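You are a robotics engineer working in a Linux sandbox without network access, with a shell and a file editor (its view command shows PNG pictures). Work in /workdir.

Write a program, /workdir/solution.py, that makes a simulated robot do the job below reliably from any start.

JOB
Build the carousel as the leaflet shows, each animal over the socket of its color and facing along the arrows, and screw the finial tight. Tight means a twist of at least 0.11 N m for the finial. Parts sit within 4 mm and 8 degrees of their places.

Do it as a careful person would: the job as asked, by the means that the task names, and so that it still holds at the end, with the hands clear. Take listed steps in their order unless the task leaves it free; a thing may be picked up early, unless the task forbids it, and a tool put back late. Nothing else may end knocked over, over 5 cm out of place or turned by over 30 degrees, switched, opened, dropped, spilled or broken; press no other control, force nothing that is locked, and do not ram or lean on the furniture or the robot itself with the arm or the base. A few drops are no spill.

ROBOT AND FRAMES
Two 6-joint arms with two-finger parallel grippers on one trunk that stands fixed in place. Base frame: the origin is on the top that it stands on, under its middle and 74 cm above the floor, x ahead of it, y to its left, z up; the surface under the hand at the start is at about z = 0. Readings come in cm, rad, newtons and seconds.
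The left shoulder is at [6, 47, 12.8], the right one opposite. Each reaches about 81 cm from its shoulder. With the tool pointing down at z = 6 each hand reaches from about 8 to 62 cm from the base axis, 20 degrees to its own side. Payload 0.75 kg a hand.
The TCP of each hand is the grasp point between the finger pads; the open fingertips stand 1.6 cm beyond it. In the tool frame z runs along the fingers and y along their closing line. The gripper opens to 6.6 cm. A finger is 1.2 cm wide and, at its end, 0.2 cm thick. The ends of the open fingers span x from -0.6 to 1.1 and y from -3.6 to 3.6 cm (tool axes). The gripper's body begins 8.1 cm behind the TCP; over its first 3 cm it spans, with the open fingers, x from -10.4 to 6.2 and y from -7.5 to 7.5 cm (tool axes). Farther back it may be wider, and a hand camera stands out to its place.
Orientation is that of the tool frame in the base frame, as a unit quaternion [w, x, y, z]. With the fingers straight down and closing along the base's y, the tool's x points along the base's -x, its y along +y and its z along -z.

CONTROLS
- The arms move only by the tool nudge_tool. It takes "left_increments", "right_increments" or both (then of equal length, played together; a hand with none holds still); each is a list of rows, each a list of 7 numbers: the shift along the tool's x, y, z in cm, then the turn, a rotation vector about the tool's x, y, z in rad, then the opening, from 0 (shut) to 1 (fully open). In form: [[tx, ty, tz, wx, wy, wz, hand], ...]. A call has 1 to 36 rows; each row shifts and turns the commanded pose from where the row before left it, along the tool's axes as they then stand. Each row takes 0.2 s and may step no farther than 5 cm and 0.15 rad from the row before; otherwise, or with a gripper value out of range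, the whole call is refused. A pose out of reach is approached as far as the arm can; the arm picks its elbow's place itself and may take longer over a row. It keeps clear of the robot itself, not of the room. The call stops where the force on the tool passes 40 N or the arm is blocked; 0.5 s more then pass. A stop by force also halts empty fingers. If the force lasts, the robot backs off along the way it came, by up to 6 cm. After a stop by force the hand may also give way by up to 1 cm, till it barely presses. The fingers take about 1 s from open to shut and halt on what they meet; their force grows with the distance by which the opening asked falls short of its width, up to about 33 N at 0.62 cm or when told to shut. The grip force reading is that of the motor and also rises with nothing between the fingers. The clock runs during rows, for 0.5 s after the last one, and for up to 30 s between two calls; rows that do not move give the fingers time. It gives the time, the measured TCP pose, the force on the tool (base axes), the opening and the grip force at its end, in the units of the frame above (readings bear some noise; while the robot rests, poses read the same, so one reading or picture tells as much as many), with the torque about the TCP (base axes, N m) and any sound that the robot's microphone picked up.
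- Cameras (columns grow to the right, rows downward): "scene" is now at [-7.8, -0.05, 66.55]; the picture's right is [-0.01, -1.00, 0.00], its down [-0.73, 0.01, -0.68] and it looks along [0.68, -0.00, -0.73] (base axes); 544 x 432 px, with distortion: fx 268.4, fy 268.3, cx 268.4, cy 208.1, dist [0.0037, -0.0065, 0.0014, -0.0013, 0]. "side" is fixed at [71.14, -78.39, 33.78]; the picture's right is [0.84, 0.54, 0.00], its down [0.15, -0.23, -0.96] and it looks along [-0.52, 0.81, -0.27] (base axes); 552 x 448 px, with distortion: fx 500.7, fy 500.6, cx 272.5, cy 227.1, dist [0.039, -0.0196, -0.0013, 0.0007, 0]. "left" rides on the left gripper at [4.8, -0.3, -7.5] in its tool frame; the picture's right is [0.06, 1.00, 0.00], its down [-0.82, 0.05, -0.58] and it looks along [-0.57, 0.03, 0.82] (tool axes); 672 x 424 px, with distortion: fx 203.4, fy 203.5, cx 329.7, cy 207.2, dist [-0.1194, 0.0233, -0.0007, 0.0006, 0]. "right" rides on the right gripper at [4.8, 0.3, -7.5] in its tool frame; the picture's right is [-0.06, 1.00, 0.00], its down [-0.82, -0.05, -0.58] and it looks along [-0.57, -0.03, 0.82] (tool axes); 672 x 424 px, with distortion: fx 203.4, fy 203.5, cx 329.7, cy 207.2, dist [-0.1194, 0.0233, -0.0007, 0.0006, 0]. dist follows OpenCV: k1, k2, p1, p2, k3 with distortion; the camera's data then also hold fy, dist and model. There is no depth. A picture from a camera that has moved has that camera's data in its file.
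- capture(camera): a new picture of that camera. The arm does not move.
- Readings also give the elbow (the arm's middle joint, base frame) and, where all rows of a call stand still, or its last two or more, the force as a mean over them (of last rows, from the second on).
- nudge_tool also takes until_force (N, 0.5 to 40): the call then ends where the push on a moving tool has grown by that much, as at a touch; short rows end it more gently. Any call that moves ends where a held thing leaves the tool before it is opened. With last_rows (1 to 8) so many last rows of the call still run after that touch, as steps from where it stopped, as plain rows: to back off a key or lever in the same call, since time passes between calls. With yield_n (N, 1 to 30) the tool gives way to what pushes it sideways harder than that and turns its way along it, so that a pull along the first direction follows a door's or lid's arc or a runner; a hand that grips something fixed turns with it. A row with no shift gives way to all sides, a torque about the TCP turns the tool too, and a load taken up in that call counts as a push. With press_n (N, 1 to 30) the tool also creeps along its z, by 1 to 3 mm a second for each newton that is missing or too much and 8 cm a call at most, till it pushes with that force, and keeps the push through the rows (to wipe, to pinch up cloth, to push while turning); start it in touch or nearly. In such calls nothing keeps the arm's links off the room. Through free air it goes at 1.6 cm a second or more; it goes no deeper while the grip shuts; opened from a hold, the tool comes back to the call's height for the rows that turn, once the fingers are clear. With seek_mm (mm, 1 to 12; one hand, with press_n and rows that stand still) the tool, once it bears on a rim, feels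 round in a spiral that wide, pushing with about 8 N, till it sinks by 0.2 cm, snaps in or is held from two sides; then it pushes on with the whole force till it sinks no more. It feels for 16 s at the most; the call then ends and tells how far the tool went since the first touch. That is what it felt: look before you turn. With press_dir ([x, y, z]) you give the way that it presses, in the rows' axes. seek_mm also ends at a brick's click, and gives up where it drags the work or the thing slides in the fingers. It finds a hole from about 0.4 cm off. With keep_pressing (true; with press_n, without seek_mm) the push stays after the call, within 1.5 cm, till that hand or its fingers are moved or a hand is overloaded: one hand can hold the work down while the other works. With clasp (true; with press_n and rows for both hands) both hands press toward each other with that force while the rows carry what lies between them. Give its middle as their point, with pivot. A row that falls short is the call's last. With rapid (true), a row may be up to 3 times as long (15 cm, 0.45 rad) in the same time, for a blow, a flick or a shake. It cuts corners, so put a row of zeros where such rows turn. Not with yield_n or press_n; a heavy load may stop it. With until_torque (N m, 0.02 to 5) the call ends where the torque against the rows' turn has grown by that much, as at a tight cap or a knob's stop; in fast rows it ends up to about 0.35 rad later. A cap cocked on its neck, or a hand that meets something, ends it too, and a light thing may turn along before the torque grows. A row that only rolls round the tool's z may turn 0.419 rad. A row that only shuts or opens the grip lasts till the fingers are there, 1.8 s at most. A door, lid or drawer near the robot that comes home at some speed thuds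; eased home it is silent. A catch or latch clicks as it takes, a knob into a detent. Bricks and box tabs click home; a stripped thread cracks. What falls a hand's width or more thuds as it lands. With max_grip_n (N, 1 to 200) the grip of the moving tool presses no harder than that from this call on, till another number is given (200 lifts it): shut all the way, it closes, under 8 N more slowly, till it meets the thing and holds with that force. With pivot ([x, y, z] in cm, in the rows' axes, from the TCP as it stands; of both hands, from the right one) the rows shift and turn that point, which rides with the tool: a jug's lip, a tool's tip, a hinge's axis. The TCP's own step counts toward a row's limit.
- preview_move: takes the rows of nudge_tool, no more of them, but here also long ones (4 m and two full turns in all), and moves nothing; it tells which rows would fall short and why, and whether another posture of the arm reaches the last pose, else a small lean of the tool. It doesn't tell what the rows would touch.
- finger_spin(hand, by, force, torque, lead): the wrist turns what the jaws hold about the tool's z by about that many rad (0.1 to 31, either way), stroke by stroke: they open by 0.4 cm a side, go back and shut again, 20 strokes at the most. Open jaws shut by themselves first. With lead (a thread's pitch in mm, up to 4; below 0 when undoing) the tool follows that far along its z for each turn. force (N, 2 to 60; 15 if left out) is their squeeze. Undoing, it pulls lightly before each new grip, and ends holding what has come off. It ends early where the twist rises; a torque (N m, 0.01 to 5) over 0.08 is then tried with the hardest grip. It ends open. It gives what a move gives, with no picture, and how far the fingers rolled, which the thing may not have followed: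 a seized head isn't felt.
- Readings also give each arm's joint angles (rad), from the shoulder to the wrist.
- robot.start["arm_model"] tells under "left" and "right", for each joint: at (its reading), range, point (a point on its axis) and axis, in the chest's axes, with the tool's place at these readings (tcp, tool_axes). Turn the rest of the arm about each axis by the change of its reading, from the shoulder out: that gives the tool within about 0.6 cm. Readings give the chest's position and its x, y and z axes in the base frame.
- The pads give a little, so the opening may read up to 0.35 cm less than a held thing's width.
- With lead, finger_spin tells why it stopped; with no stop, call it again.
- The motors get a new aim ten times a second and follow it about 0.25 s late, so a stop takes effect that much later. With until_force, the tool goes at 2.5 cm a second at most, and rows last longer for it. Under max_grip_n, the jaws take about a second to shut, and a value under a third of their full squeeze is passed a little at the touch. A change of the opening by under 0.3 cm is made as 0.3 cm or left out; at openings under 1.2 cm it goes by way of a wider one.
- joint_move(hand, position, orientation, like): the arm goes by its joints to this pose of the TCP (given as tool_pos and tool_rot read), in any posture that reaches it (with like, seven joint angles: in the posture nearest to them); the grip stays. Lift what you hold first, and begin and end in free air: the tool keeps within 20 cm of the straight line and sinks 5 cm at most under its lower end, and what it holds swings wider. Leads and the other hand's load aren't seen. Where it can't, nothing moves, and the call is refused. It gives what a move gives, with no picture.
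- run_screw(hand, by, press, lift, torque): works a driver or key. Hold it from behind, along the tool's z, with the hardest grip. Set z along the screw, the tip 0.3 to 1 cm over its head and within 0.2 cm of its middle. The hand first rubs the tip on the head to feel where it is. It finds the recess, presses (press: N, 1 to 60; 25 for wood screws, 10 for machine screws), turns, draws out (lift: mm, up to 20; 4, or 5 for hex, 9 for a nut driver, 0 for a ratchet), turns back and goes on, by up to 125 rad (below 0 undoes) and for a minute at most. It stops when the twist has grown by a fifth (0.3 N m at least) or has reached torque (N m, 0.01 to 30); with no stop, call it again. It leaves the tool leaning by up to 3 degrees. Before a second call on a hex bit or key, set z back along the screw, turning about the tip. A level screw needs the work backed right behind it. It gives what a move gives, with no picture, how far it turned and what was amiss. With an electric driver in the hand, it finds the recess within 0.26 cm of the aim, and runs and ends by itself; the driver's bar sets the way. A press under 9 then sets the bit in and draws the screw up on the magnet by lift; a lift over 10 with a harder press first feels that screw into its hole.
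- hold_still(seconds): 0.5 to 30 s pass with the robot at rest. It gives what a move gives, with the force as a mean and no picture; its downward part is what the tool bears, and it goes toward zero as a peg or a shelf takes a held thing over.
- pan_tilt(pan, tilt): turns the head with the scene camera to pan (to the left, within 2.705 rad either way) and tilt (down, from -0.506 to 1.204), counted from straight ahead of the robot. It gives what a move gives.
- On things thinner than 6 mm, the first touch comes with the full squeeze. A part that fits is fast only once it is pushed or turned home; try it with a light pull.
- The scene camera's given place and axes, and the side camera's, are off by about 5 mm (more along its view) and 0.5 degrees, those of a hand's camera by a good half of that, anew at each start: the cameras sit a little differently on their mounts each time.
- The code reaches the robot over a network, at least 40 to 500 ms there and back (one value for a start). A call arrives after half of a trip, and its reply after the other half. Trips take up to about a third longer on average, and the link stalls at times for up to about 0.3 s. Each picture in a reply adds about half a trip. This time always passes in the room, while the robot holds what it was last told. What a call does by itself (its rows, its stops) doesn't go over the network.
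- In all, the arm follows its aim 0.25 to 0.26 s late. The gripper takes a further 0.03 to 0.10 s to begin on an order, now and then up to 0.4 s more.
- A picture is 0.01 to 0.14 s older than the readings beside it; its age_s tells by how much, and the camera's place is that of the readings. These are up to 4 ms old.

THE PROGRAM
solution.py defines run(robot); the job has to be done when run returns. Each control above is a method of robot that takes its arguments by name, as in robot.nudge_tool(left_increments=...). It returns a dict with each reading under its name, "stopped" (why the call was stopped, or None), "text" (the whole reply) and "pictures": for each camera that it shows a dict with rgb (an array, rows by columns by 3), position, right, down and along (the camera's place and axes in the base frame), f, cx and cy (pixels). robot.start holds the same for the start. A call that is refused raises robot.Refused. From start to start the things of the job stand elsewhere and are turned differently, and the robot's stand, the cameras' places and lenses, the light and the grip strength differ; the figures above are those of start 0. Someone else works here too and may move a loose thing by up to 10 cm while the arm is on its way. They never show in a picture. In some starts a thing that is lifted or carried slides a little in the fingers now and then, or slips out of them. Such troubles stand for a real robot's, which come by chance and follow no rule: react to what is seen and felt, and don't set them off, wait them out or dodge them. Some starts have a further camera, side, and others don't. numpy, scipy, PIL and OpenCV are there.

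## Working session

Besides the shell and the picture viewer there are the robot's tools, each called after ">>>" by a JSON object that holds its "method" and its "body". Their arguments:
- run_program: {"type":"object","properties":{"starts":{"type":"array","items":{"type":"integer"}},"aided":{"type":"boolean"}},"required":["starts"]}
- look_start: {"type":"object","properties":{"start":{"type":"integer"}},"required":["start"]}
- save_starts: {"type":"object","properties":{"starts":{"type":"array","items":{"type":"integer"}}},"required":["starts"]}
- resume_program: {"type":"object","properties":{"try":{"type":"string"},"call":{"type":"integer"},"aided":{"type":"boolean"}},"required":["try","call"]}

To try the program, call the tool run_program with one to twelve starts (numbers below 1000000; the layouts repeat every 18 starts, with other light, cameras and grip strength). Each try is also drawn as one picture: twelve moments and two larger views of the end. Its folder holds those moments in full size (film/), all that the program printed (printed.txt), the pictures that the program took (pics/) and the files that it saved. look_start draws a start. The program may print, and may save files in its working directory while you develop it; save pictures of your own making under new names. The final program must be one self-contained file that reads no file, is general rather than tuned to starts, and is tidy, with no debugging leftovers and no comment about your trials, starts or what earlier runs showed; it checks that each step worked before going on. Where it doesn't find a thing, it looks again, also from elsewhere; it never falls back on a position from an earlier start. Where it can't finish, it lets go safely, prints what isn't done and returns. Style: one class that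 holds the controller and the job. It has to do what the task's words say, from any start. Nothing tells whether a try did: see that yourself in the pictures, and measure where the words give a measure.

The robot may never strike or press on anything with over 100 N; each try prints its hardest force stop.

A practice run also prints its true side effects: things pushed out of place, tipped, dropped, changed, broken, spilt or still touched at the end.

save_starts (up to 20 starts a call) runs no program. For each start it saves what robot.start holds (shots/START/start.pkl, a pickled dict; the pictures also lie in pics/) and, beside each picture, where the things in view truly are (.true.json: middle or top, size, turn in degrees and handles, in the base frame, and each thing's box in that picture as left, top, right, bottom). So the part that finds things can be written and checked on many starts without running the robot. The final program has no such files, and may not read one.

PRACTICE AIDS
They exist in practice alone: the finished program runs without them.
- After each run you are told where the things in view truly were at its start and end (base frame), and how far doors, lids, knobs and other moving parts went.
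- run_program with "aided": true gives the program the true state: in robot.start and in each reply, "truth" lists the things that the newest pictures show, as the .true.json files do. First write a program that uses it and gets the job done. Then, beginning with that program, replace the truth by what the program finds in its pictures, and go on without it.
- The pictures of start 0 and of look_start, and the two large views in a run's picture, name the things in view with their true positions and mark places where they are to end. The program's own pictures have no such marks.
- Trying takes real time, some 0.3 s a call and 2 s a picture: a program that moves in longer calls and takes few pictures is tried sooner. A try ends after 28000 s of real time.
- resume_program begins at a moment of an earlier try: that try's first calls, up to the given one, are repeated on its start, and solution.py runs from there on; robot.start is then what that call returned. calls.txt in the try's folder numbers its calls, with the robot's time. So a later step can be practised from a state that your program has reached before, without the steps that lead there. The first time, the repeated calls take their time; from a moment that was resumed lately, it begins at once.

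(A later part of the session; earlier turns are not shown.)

```bash
cd /workdir && cat src/c_vision.py
```

```text
# -------------------------------------------------------------------- vision

# hue, half its range, least saturation, least brightness
PAINTS = {"purple": (270, 26, 0.28, 0.10), "blue": (219, 16, 0.42, 0.14), "teal": (173, 27, 0.22, 0.10),
          "green": (125, 32, 0.28, 0.10), "yellow": (48, 15, 0.52, 0.20), "orange": (23, 11, 0.58, 0.22),
          "red": (0, 13, 0.48, 0.15), "pink": (332, 19, 0.30, 0.22), "wood": (35, 13, 0.32, 0.25)}
BOARD_COLOR = np.array([0.38, 0.405, 0.435])


def ramp(value):
    return np.clip(0.5 + value, 0, 1)


def picture_pose(picture):
    left, _, right = np.linalg.svd(np.stack([picture["right"], picture["down"], picture["along"]], 1))
    pose = shift(picture["position"])
    pose[:3, :3] = left @ right
    return pose


def make_view(picture, pose, gain):
    """A white-balanced picture with its camera's pose; `free` marks the pixels that nothing hides."""
    rgb = picture["rgb"] / np.float32(255)
    rgb *= np.float32(gain) + rgb ** 3 * np.float32(gain.mean() - gain)  # highlights carry less of the cast
    return SimpleNamespace(rgb=rgb, hsv=cv2.cvtColor(cv2.GaussianBlur(rgb, (0, 0), 0.6), cv2.COLOR_RGB2HSV),
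                           picture=picture, pose=pose, free=np.ones(rgb.shape[:2], bool), paints={},
                           focal=np.array([picture["f"], picture.get("fy", picture["f"])]),
                           middle=np.array([picture["cx"], picture["cy"]]),
                           lens=np.array(picture.get("dist", np.zeros(5)), float))


def pixels(view, points):
    """Where points given in the camera's axes show in the picture."""
    depth = np.maximum(points[..., 2], 1e-3)
    x, y = points[..., 0] / depth, points[..., 1] / depth
    k1, k2, p1, p2, k3 = view.lens
    square = np.minimum(x * x + y * y, 6)
    scale = 1 + square * (k1 + square * (k2 + square * k3))
    return view.middle + view.focal * np.stack([x * scale + 2 * p1 * x * y + p2 * (square + 2 * x * x),
                                                y * scale + 2 * p2 * x * y + p1 * (square + 2 * y * y)], -1)


def project(view, points):
    return pixels(view, carry(inverse(view.pose), points))


def sight(view, spots):
    """Lines of sight through pixels, in the camera's axes and at depth one."""
    flat = ((np.asarray(spots, float) - view.middle) / view.focal).reshape(-1, 1, 2)
    flat = cv2.undistortPointsIter(flat, np.eye(3), view.lens, None, None, (3, 30, 1e-9))[:, 0]
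    return np.c_[flat, np.ones(len(flat))]


def ground(view, spots, height):
    """The points at a height that show in these pixels."""
    rays, eye = sight(view, spots) @ view.pose[:3, :3].T, view.pose[:3, 3]
    return eye + rays * (height - eye[2]) / np.minimum(rays[:, 2:], -1e-3)


def paint_map(view, paint):
    """How much each pixel looks like a paint, from 0 to 1."""
    if paint not in view.paints:
        hue, saturation, value = np.moveaxis(view.hsv, 2, 0)
        if paint == "steel":
            match = np.ones(value.shape)
        elif paint == "board":
            match = ramp((view.rgb[..., 2] - view.rgb[..., 0]) / (value + 0.05) / 0.08) * ramp((0.42 - saturation) / 0.1)
        elif paint == "grey":
            match = ramp((0.4 - saturation) / 0.12)
        elif paint == "white":
            match = ramp((value - 0.15) / 0.1) * ramp((0.28 - saturation) / 0.1)
        elif paint == "brass":
            glint = ramp((value - 0.55) / 0.1) * ramp((saturation - 0.15) / 0.08) * ramp((11 - np.abs(hue - 57)) / 4)
            match = np.max([paint_map(view, "yellow"), glint, view.picture["rgb"].min(2) > 245], 0)
        elif paint == "striped":
            blend = ramp((22 - np.abs((hue + 180) % 360 - 180)) / 6) * ramp((saturation - 0.1) / 0.08)
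            match = np.maximum(paint_map(view, "red"), ramp((value - 0.5) / 0.15) * np.maximum(blend, ramp((0.16 - saturation) / 0.08)))
        else:
            middle, span, vivid, bright = PAINTS[paint]
            match = (ramp((span - np.abs((hue - middle + 180) % 360 - 180)) / 6)
                     * ramp((saturation - vivid) / 0.12) * ramp((value - bright) / 0.08))
        view.paints[paint] = match.astype(np.float32)
    return view.paints[paint]


def read_mask(mask, spots, border=4):
    """A mask's values at pixels; false near and beyond the picture's border."""
    spots = np.rint(spots)
    inside = np.all((spots >= border) & (spots < np.array(mask.shape[::-1]) - border), -1)
    inside[inside] = mask[spots[inside][:, 1].astype(int), spots[inside][:, 0].astype(int)] > 0
    return inside


def widen(mask, reach):
    disc = cv2.getStructuringElement(cv2.MORPH_ELLIPSE, (2 * reach + 1, 2 * reach + 1))
    return cv2.dilate(mask.astype(np.uint8), disc) > 0


def outline(view, corners, spacing):
    """Points along the outline of a convex piece, and the outline's direction at each, in the camera's axes."""
    ahead = corners[corners[:, 2] > 0.3]
    if len(ahead) < 3:
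        return np.zeros((0, 3)), np.zeros((0, 3))
    starts = ahead[cv2.convexHull(np.float32(ahead[:, :2] / ahead[:, 2:]), returnPoints=False)[:, 0]]
    ends = np.roll(starts, -1, 0)
    spans = np.minimum(length(pixels(view, ends) - pixels(view, starts)), 900) + 1e-6
    bounds = np.r_[0, np.cumsum(spans)]
    count = int(np.clip(bounds[-1] / spacing, 10, 300))
    marks = (np.arange(count) + 0.5) / count * bounds[-1]
    edge = np.searchsorted(bounds, marks) - 1
    share = (marks - bounds[edge]) / spans[edge]
    share = share * starts[edge, 2] / (share * starts[edge, 2] + (1 - share) * ends[edge, 2])
    along = (ends - starts)[edge]
    return starts[edge] + share[:, None] * along, unit(along)


def fill(mask, spots):
    if len(spots):
        cv2.fillPoly(mask, [np.int32(np.clip(spots, -4000, 4000) * 8)], 1, shift=3)


def silhouette(view, pieces, pose):
    """The pixels that convex pieces at a pose cover."""
    mask = np.zeros(view.free.shape, np.uint8)
    seen = inverse(view.pose) @ pose
    for corners in pieces:
        fill(mask, pixels(view, outline(view, carry(seen, corners), 2)[0]))
    return mask > 0


def find_edges(view, spots, normals, paint, reach, shade):
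    """How far along each normal an edge lies, in pixels, and whether there is one.

    At the edge the paint ends (shade 0) or falls into shade (1), or the shade ends (-1).
    """
    steps = np.arange(-reach - 3, reach + 3.1, 0.5)
    grid = np.float32(spots[:, None] + steps[:, None] * normals[:, None])
    colors = cv2.remap(view.rgb, grid, None, cv2.INTER_CUBIC)
    middle = np.arange(6, len(steps) - 6)
    change = colors[:, middle - 1] - colors[:, middle + 1]
    slope = np.maximum(change.sum(2) * 0.6 * shade, 0) if shade else length(change)
    score = slope / (slope + 0.1) * np.exp(-0.5 * (steps[middle] / (reach + 1)) ** 2)
    match = cv2.remap(paint_map(view, paint), grid, None, cv2.INTER_LINEAR)
    match = (match + np.roll(match, 1, 1) + np.roll(match, -1, 1)) / 3
    if shade >= 0:
        score *= match[:, middle - 3]
    if shade <= 0 and paint not in ("white", "steel"):
        score *= 1 - match[:, middle + 4]
    best = middle[score.argmax(1)]
    across = colors[np.arange(len(best))[:, None], best[:, None] + np.arange(-4, 5)]
    step = across[:, 0] - across[:, -1]
    contrast = np.sum(step ** 2, 1) + 1e-6
    cover = np.clip(np.sum((across - across[:, -1:]) * step[:, None], 2) / contrast[:, None], -0.2, 1.2)
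    offsets = steps[best] - 2.25 + 0.5 * cover.sum(1)
    return offsets, (score.max(1) > 0.12) & (np.abs(offsets - steps[best]) < 1.1) & (contrast > 0.005)


def leeway(eye, points, ring):
    """How far inside the other end of a bore the lines from an eye through points pass."""
    hits = eye + (points - eye) * (ring[:, 2:].mean() - eye[2]) / (points[:, 2:] - eye[2] + 1e-9)
    return BORE - length(hits[:, :2])


def contours(view, shape, seen):
    """A shape's visible outlines and bore rims: points in the camera's axes, their pixels, normals, paint and kind."""
    curves = []
    for paint, pieces in shape.coats.items():
        outlines, covered = [outline(view, carry(seen, corners), 3) for corners in pieces], None
        if len(pieces) > 1:
            covered = np.zeros(view.free.shape, np.uint8)
            for points, _ in outlines:
                fill(covered, pixels(view, points))
        curves.append((*(np.concatenate(part) for part in zip(*outlines)), paint, covered, 0))
    eye = inverse(seen)[:3, 3]
    for bore in shape.rims:
        if bore.facing * unit(eye - bore.points.mean(0))[2] > 0.4:
            along = bore.facing * unit(np.roll(bore.points, -1, 0) - np.roll(bore.points, 1, 0)) @ seen[:3, :3].T
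            edges = [(bore.points, np.ones(len(along), bool), 1)]
            if bore.beyond is not None:
                near, far = leeway(eye, bore.points, bore.beyond), leeway(eye, bore.beyond, bore.points)
                edges = [(bore.points, near < -0.13, 1), (bore.points, near > 0, 0),
                         (bore.beyond, far > 0.1, -1), (bore.beyond, (far > 0) & (far <= 0.1), 0)]
            curves += [(carry(seen, points[chosen]), along[chosen], bore.paint, None, shade) for points, chosen, shade in edges]
    for points, along, paint, covered, shade in curves:
        spots = pixels(view, points)
        tangents = unit(pixels(view, points + 1e-3 * along) - spots)
        normals = np.stack([tangents[:, 1], -tangents[:, 0]], 1)
        usable = read_mask(view.free, spots) & (length(points) < 2.4 * points[:, 2])
        if covered is not None:
            usable &= ~read_mask(covered, spots + 1.8 * normals)
        if usable.any():
            yield points[usable], spots[usable], normals[usable], paint, shade


def match_contour(view, shape, seen, reach):
    """Pairs points on a shape's contour with edges in the picture; `seen` is its pose in the camera's axes."""
    found, tried = [(np.zeros((0, 3)), np.zeros((0, 2)), np.zeros(0))], 0
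    for points, spots, normals, paint, shade in contours(view, shape, seen):
        offsets, good = find_edges(view, spots, normals, paint, reach, shade)
        found.append((carry(inverse(seen), points[good]), normals[good], (np.sum(spots * normals, 1) + offsets)[good]))
        tried += len(points)
    return *(np.concatenate(f) for f in zip(*found)), tried


def align(pairs, place, spread, reaches, start=None):
    """Fits parameters so that contours lie on the pictures' edges.

    `pairs` lists (view, shape); `place(parameters)` gives each shape's pose in its camera's axes;
    `spread` tells how far from zero each parameter is expected. Returns the parameters and the
    share of the visible contour that lies on an edge.
    """
    spread = np.asarray(spread, float)
    values = np.zeros(len(spread)) if start is None else np.array(start, float)
    share = 0.0
    for reach in reaches:
        matches = [match_contour(view, shape, seen, reach) for (view, shape), seen in zip(pairs, place(values))]

        def misses(trial):
            return np.concatenate([np.sum(pixels(view, carry(seen, points)) * normals, 1) - edges
                                   for (view, _), seen, (points, normals, edges, _) in zip(pairs, place(trial), matches)])

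        miss = misses(values)
        slopes = np.stack([(misses(values + 1e-4 * step) - miss) / 1e-4 for step in np.eye(len(values))], 1)
        for _ in range(3):
            weights = 1 / (1 + (4 * miss / reach) ** 2) / max(1, reach / 2)
            change = np.linalg.solve(slopes.T @ (slopes * weights[:, None]) + np.diag(spread ** -2),
                                     -slopes.T @ (miss * weights) - values / spread ** 2)
            values, miss = values + change, miss + slopes @ change
        share = np.sum(np.exp(-miss ** 2)) / max(12, sum(match[3] for match in matches))
    return values, share


def fit_pose(views, shape, pose, spread, reaches=(6, 4, 3, 2, 2), pivot=None):
    """Refines a shape's pose; `spread` holds shifts along, then turns about the axes of `pivot`."""
    pivot = shift(spot_of(pose, shape.middle)) if pivot is None else pivot
    eyes, local = [inverse(view.pose) @ pivot for view in views], inverse(pivot) @ pose

    def place(step):
        moved = twist(step) @ local
        return [eye @ moved for eye in eyes]

    step, share = align([(view, shape) for view in views], place, spread, reaches)
    return pivot @ twist(step) @ local, share


def best_fit(view, shape, poses, spread, reaches=(6, 4, 3, 2, 2), pivot=None, enough=0.7):
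    """The best fit from several guesses, the likeliest first, and its score from 0 to 1."""
    best = (poses[0], 0.0)
    for k, pose in enumerate(poses):
        pose, share = fit_pose([view], shape, pose, spread, reaches, pivot)
        score = share * min(1.0, 1.15 * coverage(view, shape, pose)[1])
        if score > best[1] + 0.08 * (k > 0):
            best = (pose, score)
        if best[1] > enough:
            break
    return best


def find_blobs(view, paint, least, allowed=True, bridge=0):
    """Masks of the connected patches of a paint, largest first; gaps up to twice `bridge` are closed."""
    painted = ~widen(~widen((paint_map(view, paint) > 0.5) & allowed, int(bridge)), int(bridge))
    count, labels, stats, _ = cv2.connectedComponentsWithStats(np.uint8(painted & view.free & allowed))
    areas = stats[:, cv2.CC_STAT_AREA]
    return [labels == k for k in sorted(range(1, count), key=lambda k: -areas[k])[:12] if areas[k] >= least]


def centroid(mask):
    return np.argwhere(mask).mean(0)[::-1]


def nearest_blob(view, paint, spot, size):
    """The patch of a paint that best passes for a thing of a size near a spot, or None."""
    scale = view.focal[0] / length(spot - view.pose[:3, 3])
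    middle = project(view, [spot])[0]
    blobs = [(length(centroid(blob) - middle) / scale + 0.5 * abs(np.log(blob.sum() / (size * scale) ** 2)), k, blob)
             for k, blob in enumerate(find_blobs(view, paint, 0.12 * (size * scale) ** 2, bridge=size * scale / 25))]
    return min(blobs)[2] if blobs and min(blobs)[0] < 3.5 + size / 4 else None


def tangent_planes(view, blob):
    """Planes through the camera that touch a patch all round, as normals and offsets."""
    rim = np.argwhere(widen(blob, 1) & ~blob)[:, ::-1]
    rays = unit(sight(view, rim) @ view.pose[:3, :3].T)
    middle = unit(rays.mean(0))
    across = unit(np.cross(middle, view.pose[:3, 1]))
    ways = carry(turn(Z, np.arange(24) * 15 * DEG), [(1, 0, 0)])[:, 0, :2] @ np.array([across, np.cross(middle, across)])
    reaches = rays @ ways.T / (rays @ middle)[:, None]
    normals = unit(ways - (reaches.max(0) - 0.5 / view.focal[0])[:, None] * middle)
    normals = normals[read_mask(view.free, rim[reaches.argmax(0)])]
    return normals, normals @ view.pose[:3, 3]


def attitudes(shape):
    """Orientations that cover all the ways in which a part may stand, lie or lean."""
    if shape.radius > 5:
        return np.eye(4)[None]
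    rings = [(lean, max(1, round(np.sin(lean * DEG) * 28))) for lean in range(0, 91 if shape.two_ended else 181, 15)]
    axes = np.concatenate([turn(Z, np.arange(count) * 2 * np.pi / count) @ turn(Y, lean * DEG) for lean, count in rings])
    spins = turn(Z, np.arange(1 if shape.rounded else 24) * 15 * DEG)
    return (axes[:, None] @ spins).reshape(-1, 4, 4)


def filled(blob):
    patch = np.zeros(blob.shape, np.uint8)
    return cv2.drawContours(patch, cv2.findContours(np.uint8(blob), cv2.RETR_EXTERNAL, cv2.CHAIN_APPROX_SIMPLE)[0], -1, 1, -1) > 0


def agreement(views, blobs, shape, pose):
    """How well a shape's silhouettes match the patches, from 0 to 1."""
    shares = []
    for view, blob in zip(views, blobs):
        drawn, patch = silhouette(view, shape.pieces, pose) & view.free, filled(blob)
        shares.append(np.sum(drawn & patch) / np.sum(drawn | patch))
    return np.mean(shares)


def coverage(view, shape, pose):
    """The share of a shape's silhouette that is in plain view, and the share of that which bears its paints."""
    drawn = silhouette(view, shape.pieces, pose)
    visible = drawn & view.free
    painted = np.max([paint_map(view, paint)[visible] for paint in shape.coats], 0)
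    return visible.sum() / max(1, drawn.sum()), painted.sum() / max(1, visible.sum())


def turn_to_sockets(views, pose):
    """Turns the platform's pose until its sockets lie on their colors."""
    poses = pose @ turn(Z, np.arange(180) * 2 * DEG)
    votes = np.zeros(len(poses))
    for view, paint in product(views, SOCKET_PAINTS):
        spots = carry(poses, lathe([(0.7, SOCKET_TOP)], socket_spot(paint), 8))
        votes += read_mask(paint_map(view, paint) > 0.5, project(view, spots)).sum(1)
    return poses[votes.argmax()]


def hole_agrees(view, poses):
    """Which poses of the finial have its hole where a dark spot shows on it, or turned away if none does."""
    rays, value = poses[:, :3, 3] - view.pose[:3, 3], view.hsv[..., 2]
    facing, scale = np.sum(unit(rays) * poses[:, :3, 2], 1), view.focal[0] / length(rays).mean()
    around = cv2.morphologyEx(value, cv2.MORPH_CLOSE, cv2.getStructuringElement(cv2.MORPH_ELLIPSE, (int(1.2 * scale) | 1,) * 2))
    dark = (value < 0.6 * around) & ~widen(~(silhouette(view, FINIAL.pieces, poses[0]) & view.free), 2)
    spots = project(view, poses[:, :3, 3])
    if dark.sum() < 0.06 * scale ** 2:
        return (facing < 0.45) | ~read_mask(view.free, spots)
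    return (facing > 0.1) & (length(spots - centroid(dark)) < 0.5 * scale) | (dark.sum() < 0.15 * scale ** 2) & (facing < 0.45)


def locate(views, shape, spot):
    """A part's pose near a spot, in whatever attitude, and how well it explains the views (0 to 1)."""
    size = np.prod(np.ptp(shape.corners, axis=0)) ** (1 / 3) if shape.radius < 5 else 1.4 * shape.radius
    found = [(view, nearest_blob(view, "brass" if shape is WASHER else shape.patch, spot, size)) for view in views]
    views, blobs = [view for view, blob in found if blob is not None], [blob for _, blob in found if blob is not None]
    if len(views) < 2:
        return None, 0.0
    normals, offsets = (np.concatenate(part) for part in zip(*map(tangent_planes, views, blobs)))
    if len(normals) < 16:
        return None, 0.0
    turned = attitudes(shape)
    goals = offsets - np.array([(corners @ normals.T).max(0) for corners in carry(turned, shape.corners - shape.middle)])
    weights = np.ones(goals.shape)
    for _ in range(4):
        weighted = weights[..., None] * normals
        middles = np.linalg.solve(np.swapaxes(weighted, 1, 2) @ normals + 1e-3 * np.eye(3),
                                  (np.sum(weighted * goals[..., None], 1) + 1e-3 * spot)[..., None])[..., 0]
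        weights = 1 / (1 + ((middles @ normals.T - goals) / 0.15) ** 2)
    poses, misfit, best = shift(middles) @ turned @ shift(-shape.middle), -np.log(weights).mean(1), (None, 0.0)
    if shape is FINIAL:
        misfit[0] = 0
        misfit[~np.all([hole_agrees(view, poses) for view in views], 0)] = np.inf
    for _ in range(4 if shape.rounded else 10):
        k = misfit.argmin()
        if np.isinf(misfit[k]):
            break
        favored = shape is FINIAL and k == 0  # its outline says little, and it mostly stands upright
        pose = turn_to_sockets(views, poses[k]) if shape is PLATFORM else poses[k]
        pose, share = fit_pose(views, shape, pose, [0.5] * 3 + [1e-4 if favored else 0.3] * 3)
        fit = coverage(views[0], shape, pose)[1] if shape.radius > 5 else agreement(views, blobs, shape, pose)
        best = max(best, (pose, (fit + share) / 2 + 0.04 * favored), key=lambda option: option[1])
        likeness = np.einsum("nij,ij->nj", turned[:, :3, :3], turned[k, :3, :3])
        misfit[(likeness[:, 2] if shape.rounded else likeness.min(1)) > np.cos(25 * DEG)] = np.inf
    return best


def settle(views, shape, pose):
    """Takes a part that nearly stands or lies flat to do so, where the views bear that out."""
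    middle, ways = spot_of(pose, shape.middle), pose[:3, :3].T
    ups = [ways[2], -ways[2], *([unit(UP - ways[2] * ways[2, 2])] if shape.rounded else [ways[1], -ways[1]])]
    up = max(ups, key=lambda way: way[2])
    if up[2] < np.cos(9 * DEG):
        return pose
    level = shift(middle) @ twist(np.r_[0, 0, 0, np.cross(up, UP)]) @ shift(-middle) @ pose
    level, share = fit_pose(views, shape, level, [0.3, 0.3, 0.3, 1e-4, 1e-4, 0.2], (3, 2, 2))
    return level if share > 0.85 * fit_pose(views, shape, pose, [1e-4] * 6, (2,))[1] else pose
```

```bash
cd /workdir && cat src/d_motion.py
```

```text
# ---------------------------------------------------------------- the builder

PLAY = np.array([0.0035, 0.013, 0.008, 0.006, 0.006, 0.006])
SAG = np.array([0, 0.005, 0.01, 0, 0, 0])
PARKED = np.array([0.0, -0.75, 2.15, 0.0, 1.3, 0.0])
PEDESTAL = ((12, -12.8, -10.5), (10.6, -10.5, -6), (12, -6, 3))  # radii and heights that a hand keeps from a shoulder
REGRASP = 5.0  # what it costs to set a part down on the way
STRAINED = 8.0  # what it costs to work at the very limits of an arm
FINIAL_FACETS = (43, 88, 118)  # leans, in degrees, at which the finial stays put
# target on the board (y toward the arm's side), azimuth from the arm's own (toward its side), tilt, roll
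CALIBRATION_VIEWS = (((4, 33), 0, 5, 0), ((4, 28), 0, 25, 80), ((0, 0), 0, 15, 0), ((0, 0), 0, 35, 90),
                     ((0, 0), 25, 40, 180), ((0, 0), -25, 40, 180), ((0, 0), 0, 30, -90), ((-6, 14), 0, 0, -40))
STEPS = ((WASHER, None), (PLATFORM, None), (TEAL_DRUM, None), (YELLOW_DRUM, None),
         *((POLE, socket) for socket in SOCKET_PAINTS),
         (SHORT_BEAD, "yellow"), (SHORT_BEAD, "pink"), (LONG_BEAD, "green"), (LONG_BEAD, "blue"),
         (RABBIT, "pink"), (DUCK, "yellow"), (SNAIL, "green"), (WHALE, "blue"), (CANOPY, None), (RING, None), (FINIAL, None))
# how a part may have slid between the pads: along the tool's x and z, and about its y
SLIPS = ((0, 0, 0), (0, 0, 0.15), (0, 0, -0.15), (0.35, 0.35, 0), (-0.35, 0.35, 0), (0, 0, 0.35), (0, 0, -0.35))
SEARCH_SPOTS = [(x, y * side, 2.0) for side in (1, -1) for x, y in ((-8, 8), (9, 9), (8, 30), (-16, 28))]
LOOKING_HEIGHT = 8.0  # keeps a searching hand above whatever may lie on the table unnoticed
FIRST_TURN = 42 * DEG  # enough for the finial to catch the thread
TWIST = 0.14  # N m at which the finial counts as tight, with a margin over the 0.11 asked for
NEARBY = np.r_[np.zeros((1, 3)), lathe([(0.1, 0)], sides=6)]
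AROUND = np.stack(np.meshgrid(*[np.linspace(-0.6, 0.6, 31)] * 2, [0.0]), -1)[:, :, 0]  # where a mouth may lie from its sighting
DABS = (5, 6, 7, 7)  # how often a held part is dabbed at its mouth after each sighting
EMPTY = 0.25  # shut fingers that read less than this hold nothing
MOVES = 20  # how many moves one step may take


class Setback(Exception):
    """A step went wrong in a way that a fresh look and another try may mend."""


class CarouselBuilder:
    """Holds the arms' controller, what is known of the scene, and the job."""

    def __init__(self, robot):
        self.robot = robot
        self.arms = [SimpleNamespace(name=name, side=side, shoulder=shift([6, 47 * side, 12.8]), base=None,
                                     offsets=np.zeros(6), mount=CAMERA_MOUNT[name], gain=np.ones(3), opening=WIDEST,
                                     sag=SAG, mast=MAST_TOP * UP, load=None, parked=False, adrift=True)
                     for name, side in (("left", 1), ("right", -1))]
        self.read(robot.start)
        for arm in self.arms:
            arm.base, arm.command = arm.shoulder, arm.reading
        self.fixtures, self.things = [], []
        self.head_gain, self.to_world = np.ones(3), np.eye(4)
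        self.shunned = []  # tool poses in which taking a part has failed
        self.tight = False

    # ---- moving the arms

    def read(self, reply):
        for arm in self.arms:
            w, x, y, z = reply[arm.name + "_tool_rot"]
            pose = shift(reply[arm.name + "_tool_pos"])
            pose[:3, :3] = Rotation.from_quat([x, y, z, w]).as_matrix()
            arm.reading = backward(inverse(arm.shoulder) @ pose)
            arm.joints = arm.reading + arm.offsets
            arm.width, arm.force, arm.posture = (reply[f"{arm.name}_{key}"] for key in ("width", "force", "joint angles"))
        return reply

    @staticmethod
    def tool(arm, joints=None):
        return arm.base @ forward(arm.joints if joints is None else joints)

    @staticmethod
    def solve(arm, poses):
        """Joint angles for tool poses, and how far each stays within the arm's limits (below 0: outside)."""
        local = inverse(arm.base) @ poses
        joints = backward(local)
        joints[..., 5] = wrap(joints[..., 5] - arm.offsets[5]) + arm.offsets[5]
        read = joints - arm.offsets
        room = np.minimum(read - LOWEST, HIGHEST - read).min(-1)
        room = np.minimum(room, (read[..., 2] - UPPER_BEND - 0.2) / 2)
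        return joints, np.minimum(room, (WRIST_REACH - length(spot_of(local, -HAND * UP))) / 10)

    def drive(self, arm, commands, speed, **options):
        """Sends joint commands as rows of tool steps, at most `speed` cm each."""
        corners = np.vstack([arm.command, commands])
        marks = np.linspace(0, len(corners) - 1, 40 * len(corners))
        dense = np.stack([np.interp(marks, np.arange(len(corners)), column) for column in corners.T], 1)
        poses = forward(dense)
        turns = np.arccos(np.clip((np.einsum("nij,nij->n", poses[1:, :3, :3], poses[:-1, :3, :3]) - 1) / 2, -1, 1))
        effort = np.max([length(np.diff(poses[:, :3, 3], axis=0)) / speed, turns / min(0.14, 0.07 * speed),
                         np.abs(np.diff(dense, axis=0)).max(1) / 0.16], 0)
        effort = np.r_[0, np.cumsum(effort + 1e-9)]
        marks = np.linspace(0, effort[-1], int(effort[-1]) + 2)
        waypoints = np.stack([np.interp(marks, effort, column) for column in dense.T], 1)
        self.play(arm, waypoints[1:], **options)

    def play(self, arm, commands, **options):
        """Sends joint commands, one a row."""
        arm.parked = False
        for first in range(0, len(commands), 36):
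            poses = forward(np.vstack([arm.command, commands[first:first + 36]]))
            rows = [[*map(float, untwist(step)), float(arm.opening / WIDEST)] for step in inverse(poses[:-1]) @ poses[1:]]
            reply = self.read(self.robot.nudge_tool(**{arm.name + "_increments": rows}, **options))
            arm.command = commands[first + len(rows) - 1]
            if reply["stopped"] or "out of reach" in reply["text"] or np.abs(wrap(arm.reading - arm.command)).max() > 0.2:
                arm.command, arm.adrift = arm.reading, True
                raise Setback(f"the {arm.name} arm stopped: {reply['stopped'] or 'short of its goal'}")

    def anchor(self, arm):
        """Gives the arm an absolute aim where it stands, so that its command is known exactly."""
        joints = np.clip(arm.reading - arm.sag, LOWEST, HIGHEST)
        pose = arm.shoulder @ forward(joints)
        x, y, z, w = Rotation.from_matrix(pose[:3, :3]).as_quat().tolist()
        with suppress(self.robot.Refused):
            reply = self.read(self.robot.joint_move(hand=arm.name, position=pose[:3, 3].tolist(), orientation=[w, x, y, z],
                                                    like=list(map(float, arm.posture))))
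            arm.command, arm.adrift = joints, bool(reply["stopped"])

    def glide(self, arm, path, speed=1.0, free=True, **options):
        """Follows joint angles, leading each joint by its play; in free air, also learns how the joints sag."""
        if arm.adrift:
            self.anchor(arm)
        reached, command, ways, commands = arm.joints, arm.command, np.zeros(6), []
        for goal in np.atleast_2d(path):
            moving = np.abs(goal - reached) > 0.0012
            ways = np.where(moving, np.sign(goal - reached), ways)
            command = np.where(moving, goal - arm.offsets - arm.sag + ways * PLAY, command)
            reached = np.where(moving, goal, reached)
            commands.append(np.clip(command, LOWEST, HIGHEST))
        self.drive(arm, commands, speed, **options)
        if free:
            sag = np.clip(arm.reading - arm.command + ways * PLAY, -0.06, 0.06)
            arm.sag = np.where(ways != 0, sag, arm.sag)

    def line(self, arm, goal, start=None, joints=None):
        """Joint angles along the tool's straight way to a pose."""
        start = self.tool(arm) if start is None else start
        step = untwist(inverse(start) @ goal)
        count = int(length(step[:3]) / 1.5 + length(step[3:]) / 0.1) + 1
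        path = self.solve(arm, np.array([start @ twist(step * k / count) for k in range(1, count + 1)]))[0]
        path[:, 5] = np.unwrap(np.r_[(arm.joints if joints is None else joints)[5], path[:, 5]])[1:]
        return path

    def slide(self, arm, goal, speed=1.0, tolerance=None):
        """Moves straight to a pose; with a tolerance, corrects until the tool is read there."""
        self.glide(arm, self.line(arm, goal), speed)
        for _ in range(4 if tolerance else 0):
            start = self.tool(arm)[:3, 3]
            miss = length(goal[:3, 3] - start)
            if miss < tolerance:
                break
            if start[2] > goal[2, 3] + 0.5 and arm.force[2] > 20:
                raise Setback(f"the {arm.name} hand has come down on something")
            self.glide(arm, self.line(arm, goal)[-1])
            if miss > max(0.6, 4 * length(self.tool(arm)[:3, 3] - start)):
                raise Setback(f"something is in the way of the {arm.name} hand")

    def rise(self, arm, height):
        """Lifts the tool straight up, as far as the arm reaches."""
        goals = shift(np.outer(np.linspace(height, 0.5, 8), UP)) @ self.tool(arm)
        reached = self.solve(arm, goals)[1] > 0
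        if reached.any():
            self.slide(arm, goals[reached.argmax()], speed=1.5)

    def grip(self, arm, opening, **options):
        arm.opening = float(np.clip(opening, 0, WIDEST))
        self.play(arm, np.tile(arm.command, (2, 1)), **options)

    # ---- keeping clear

    def solids(self, without=None, floors=True):
        result = self.fixtures + FLOORS * floors
        for thing in self.things:
            if thing is without:
                continue
            if thing.sure or thing.shape.rounded:
                result += [solid(piece, thing.shape.rounded, thing.pose) for piece in thing.shape.pieces]
            else:
                result.append(solid(lathe([(3, 0), (3, 4)]), True, thing.pose))
        return result

    def clearance(self, arm, joints, balls, solids):
        return self.gaps(arm, joints, balls, solids).min(-1)

    def gaps(self, arm, joints, balls, solids, horizon=9.0):
        """How far the forearm, and balls that ride with the tool, stay from the solids."""
        poses = self.tool(arm, joints)
        elbow = spot_of(arm.base @ turn(Z, joints[..., 0]) @ turn(Y, joints[..., 1]), UPPER_ARM)
        wrist = spot_of(poses, -HAND * UP)
        forearm = wrist[..., None, :] + np.linspace(0.1, 0.7, 6)[:, None] * (elbow - wrist)[..., None, :]
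        points = np.concatenate([carry(poses, balls[:, :3]), forearm], -2)
        return distance(solids, points, horizon) - np.r_[balls[:, 3], np.full(6, 4.0)]

    def bulk(self, arm):
        """Balls that cover the gripper and what it holds."""
        if arm.load is None:
            return hand_balls(max(arm.opening, arm.width))
        shape = arm.load.shape
        points = np.concatenate([shape.middle + (shape.corners[::2] - shape.middle) * scale for scale in (1, 0.66, 0.33)])
        return np.vstack([hand_balls(arm.width), np.c_[carry(arm.hold, points), np.full(len(points), 0.1)]])

    def raised(self, arm, joints, rise, radius):
        """Joint angles that lift the tool and draw the wrist in, turning the tool as little as can be."""
        now, height = unbend(joints)
        height = min(height + rise, 50)
        inward = now - min(now, radius, np.sqrt((WRIST_REACH - 1) ** 2 - height ** 2))
        step = spot_of(turn(Z, joints[0]), (-inward, 0, height - unbend(joints)[1]))
        result = joints + wrap(backward(shift(step) @ forward(joints)) - joints)
        return np.clip(result, LOWEST + arm.offsets + 0.03, HIGHEST + arm.offsets - 0.03)

    def travel(self, arm, goal, margin=2.0, opening=None):
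        """Gets the other arm out of the way and goes to joint angles; a new opening is taken once there is room for it."""
        for other in self.arms:
            if other is not arm and not other.parked:
                self.park(other)
        if opening and self.clearance(arm, arm.joints, hand_balls(opening), self.solids()) > 0.4:
            arm.opening = opening
        self.cross(arm, goal, margin)
        if opening and arm.opening != opening:
            self.grip(arm, opening)

    def cross(self, arm, goal, margin):
        """Goes to joint angles by the lowest way that keeps a margin from everything."""
        if arm.load is None and np.abs(arm.sag - SAG).max() > 0.025:
            arm.sag, arm.adrift = SAG, True
        balls, solids, ends = self.bulk(arm), self.solids(arm.load), (arm.joints, goal)
        gaps = self.clearance(arm, np.array(ends), balls, solids)
        tips = self.tool(arm, np.array(ends))[:, :3, 3]
        best = (-np.inf, None)
        for level, radius in ((0, 60), (10, 60), (16, 60), (24, 60), (29, 60), (24, 36), (34, 40), (40, 26)):
            way = [[self.raised(arm, end, max(0, level - tip[2]) * share, 60 + (radius - 60) * (share > 1 - 1e-6))
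                    for share in (0.25, 0.5, 0.75, 1)] for end, tip in zip(ends, tips)]
            corners = [ends[0], *way[0], *way[1][::-1], goal] if level else ends
            path = np.concatenate([np.linspace(a, b, int(np.abs(b - a) @ [40, 40, 35, 12, 14, 8]) + 2)[1:]
                                   for a, b in zip(corners, corners[1:])])
            away = length(self.tool(arm, path)[:, None, :3, 3] - tips)
            needed = np.minimum(margin, (gaps - 0.25 + 0.12 * away).min(1))
            spare = (self.clearance(arm, path, balls, solids) - needed).min()
            best = max(best, (spare, path), key=lambda option: option[0])
            if spare >= 0:
                break
        self.glide(arm, best[1], speed=3.0 if arm.load else 4.0)

    def park(self, arm):
        self.cross(arm, PARKED, 3.0)
        arm.parked = True

    # ---- calibration

    def look(self, arm):
        picture = self.robot.capture(camera=arm.name)["pictures"][arm.name]
        reading = backward(inverse(arm.shoulder) @ picture_pose(picture) @ inverse(CAMERA_MOUNT[arm.name]))
        arm.view = self.hand_view(arm, picture, reading, arm.width)
        return arm.view

    def hand_view(self, arm, picture, reading, width):
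        tool = self.tool(arm, reading + arm.offsets)
        view = make_view(picture, tool @ arm.mount, arm.gain)
        view.tool, view.reading = tool, reading
        fingers, dark = silhouette(view, finger_pieces(width), tool), (view.hsv[..., 2] < 0.3) & (view.hsv[..., 1] < 0.5)
        view.free = ~widen(~widen(~fingers, 3) | widen(fingers, 6) & dark, 2)
        return view

    def viewpoint(self, arm, target, attitude, span, angle=14 * DEG):
        """Tool poses that show a target just beyond the fingertips, `span` from the camera."""
        ahead = arm.mount[:3, 3] + span * np.array([-np.sin(angle), 0, np.cos(angle)])
        return shift(target) @ attitude @ shift(-ahead)

    def bearing(self, arm, spot):
        return heading(np.asarray(spot)[..., :2] - arm.base[:2, 3])

    def find_board(self):
        """Finds the work board with the head camera and makes it the world's frame."""
        for pan, tilt in ((0, 1.0), (0, 0.8), (0.4, 0.9), (-0.4, 0.9)):
            self.robot.pan_tilt(pan=pan, tilt=tilt)
            picture = self.robot.capture(camera="scene")["pictures"]["scene"]
            view = make_view(picture, picture_pose(picture), np.ones(3))
            for blob in find_blobs(view, "purple", 600)[:3]:
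                guess = shift(np.r_[ground(view, [centroid(blob)], 2.2)[0, :2], 0])
                self.head_gain = self.balance([view], guess)
                view = make_view(picture, view.pose, self.head_gain)
                step, share = align([(view, BOARD), (view, BASE)],
                                    lambda x: [inverse(view.pose @ twist(x[3:])) @ guess @ twist([*x[:2], 0, 0, 0, x[2]])] * 2,
                                    [3, 3, 0.2] + [0.4] * 3 + [0.006] * 3, (16, 10, 6, 4, 3, 2))
                if share > 0.5:
                    return guess @ twist([*step[:2], 0, 0, 0, step[2]])
        raise Setback("the work board is not in view")

    @staticmethod
    def balance(views, board):
        """Color gains that give the board its own color."""
        samples = np.concatenate([view.picture["rgb"][silhouette(view, BOARD.pieces, board) & view.free][::7] for view in views])
        samples = samples[(np.ptp(samples, axis=1) < 0.4 * samples.max(1)) & (samples.max(1) < 185)]
        return BOARD_COLOR * 255 / np.median(samples, 0)

    def calibrate(self, arm):
        """Finds the joints' offsets and the camera's true mount from pictures of the board."""
        views = []
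        for (x, y), azimuth, tilt, roll in CALIBRATION_VIEWS:
            target = (x, y * arm.side, 2.6)
            attitude = aim(self.bearing(arm, target) + azimuth * DEG * arm.side, (tilt + np.arange(0, 25, 4)) * DEG, roll * DEG)
            joints, room = self.solve(arm, self.viewpoint(arm, target, attitude, np.array(36 if y == 0 else 28)))
            usable = (room > 0.05) & (self.clearance(arm, joints, self.bulk(arm), self.solids()) > 4)
            if usable.any():
                self.travel(arm, joints[usable.argmax()], margin=5)
                views.append(self.look(arm))
        arm.gain = self.balance(views, np.eye(4))
        views = [self.hand_view(arm, view.picture, view.reading, arm.width) for view in views]
        readings, base = np.array([view.reading for view in views]), arm.base
        spread = np.r_[[0.04] * 6, 0.8, 0.8, 0.25, [0.002] * 3, [0.3] * 3, [0.006] * 3]

        def cameras(x):
            return base @ twist(x[6:12]) @ forward(readings + x[:6]) @ CAMERA_MOUNT[arm.name] @ twist(x[12:])

        values = np.zeros(len(spread))
        for _ in range(3):
            marks = {}
            for k, (view, camera) in enumerate(zip(views, cameras(values))):
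                view.pose = camera
                expected, blobs = silhouette(view, BASE.pieces, np.eye(4)) & view.free, find_blobs(view, "purple", 2500)
                if blobs and 0.6 < blobs[0].sum() / max(1, expected.sum()) < 1.6:
                    marks[k] = project(view, [BASE.middle])[0] + centroid(blobs[0]) - centroid(expected)
            if len(marks) < 3:
                raise Setback(f"the {arm.name} camera does not show the base")
            values = least_squares(lambda x: np.r_[x / spread, np.concatenate(
                [pixels(views[k], spot_of(inverse(cameras(x)[k]), BASE.middle)) - mark for k, mark in marks.items()]) / 3],
                values, loss="soft_l1").x
        values, share = align([(view, shape) for view in views for shape in (BOARD, BASE)],
                              lambda x: np.repeat(inverse(cameras(x)), 2, 0), spread, (14, 9, 6, 4, 3, 2, 2), values)
        if share < 0.45:
            raise Setback(f"the {arm.name} camera's pictures do not fit the board")
        arm.offsets, arm.base = values[:6], base @ twist(values[6:12])
        arm.mount, arm.joints = CAMERA_MOUNT[arm.name] @ twist(values[12:]), arm.reading + values[:6]
        return share

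    def prepare(self):
        """Clears the view, finds the board and calibrates both arms."""
        for arm in self.arms:
            self.slide(arm, shift([-3, 0, 32 - self.tool(arm)[2, 3]]) @ self.tool(arm), speed=4)
            self.glide(arm, [np.r_[0, arm.joints[1:]], PARKED], speed=4)
            arm.parked = True
        self.things = []
        self.to_world = to_world = inverse(self.find_board())
        self.fixtures = FIXTURES + [solid(lathe([(6, 0), (6, 7)]), True, to_world),
                                    solid(block((-8, -3, 0), (3, 3, 70)), False, to_world)]
        for arm in self.arms:
            arm.base = to_world @ arm.shoulder
            self.fixtures += [solid(lathe([(radius, low), (radius, high)]), True, arm.base) for radius, low, high in PEDESTAL]
        for spot in RACK_SPOTS:
            self.note(POLE, shift(spot), True)
        self.note(WASHER, shift(WASHER_SPOT), True)
        for arm in self.arms:
            self.calibrate(arm)
```

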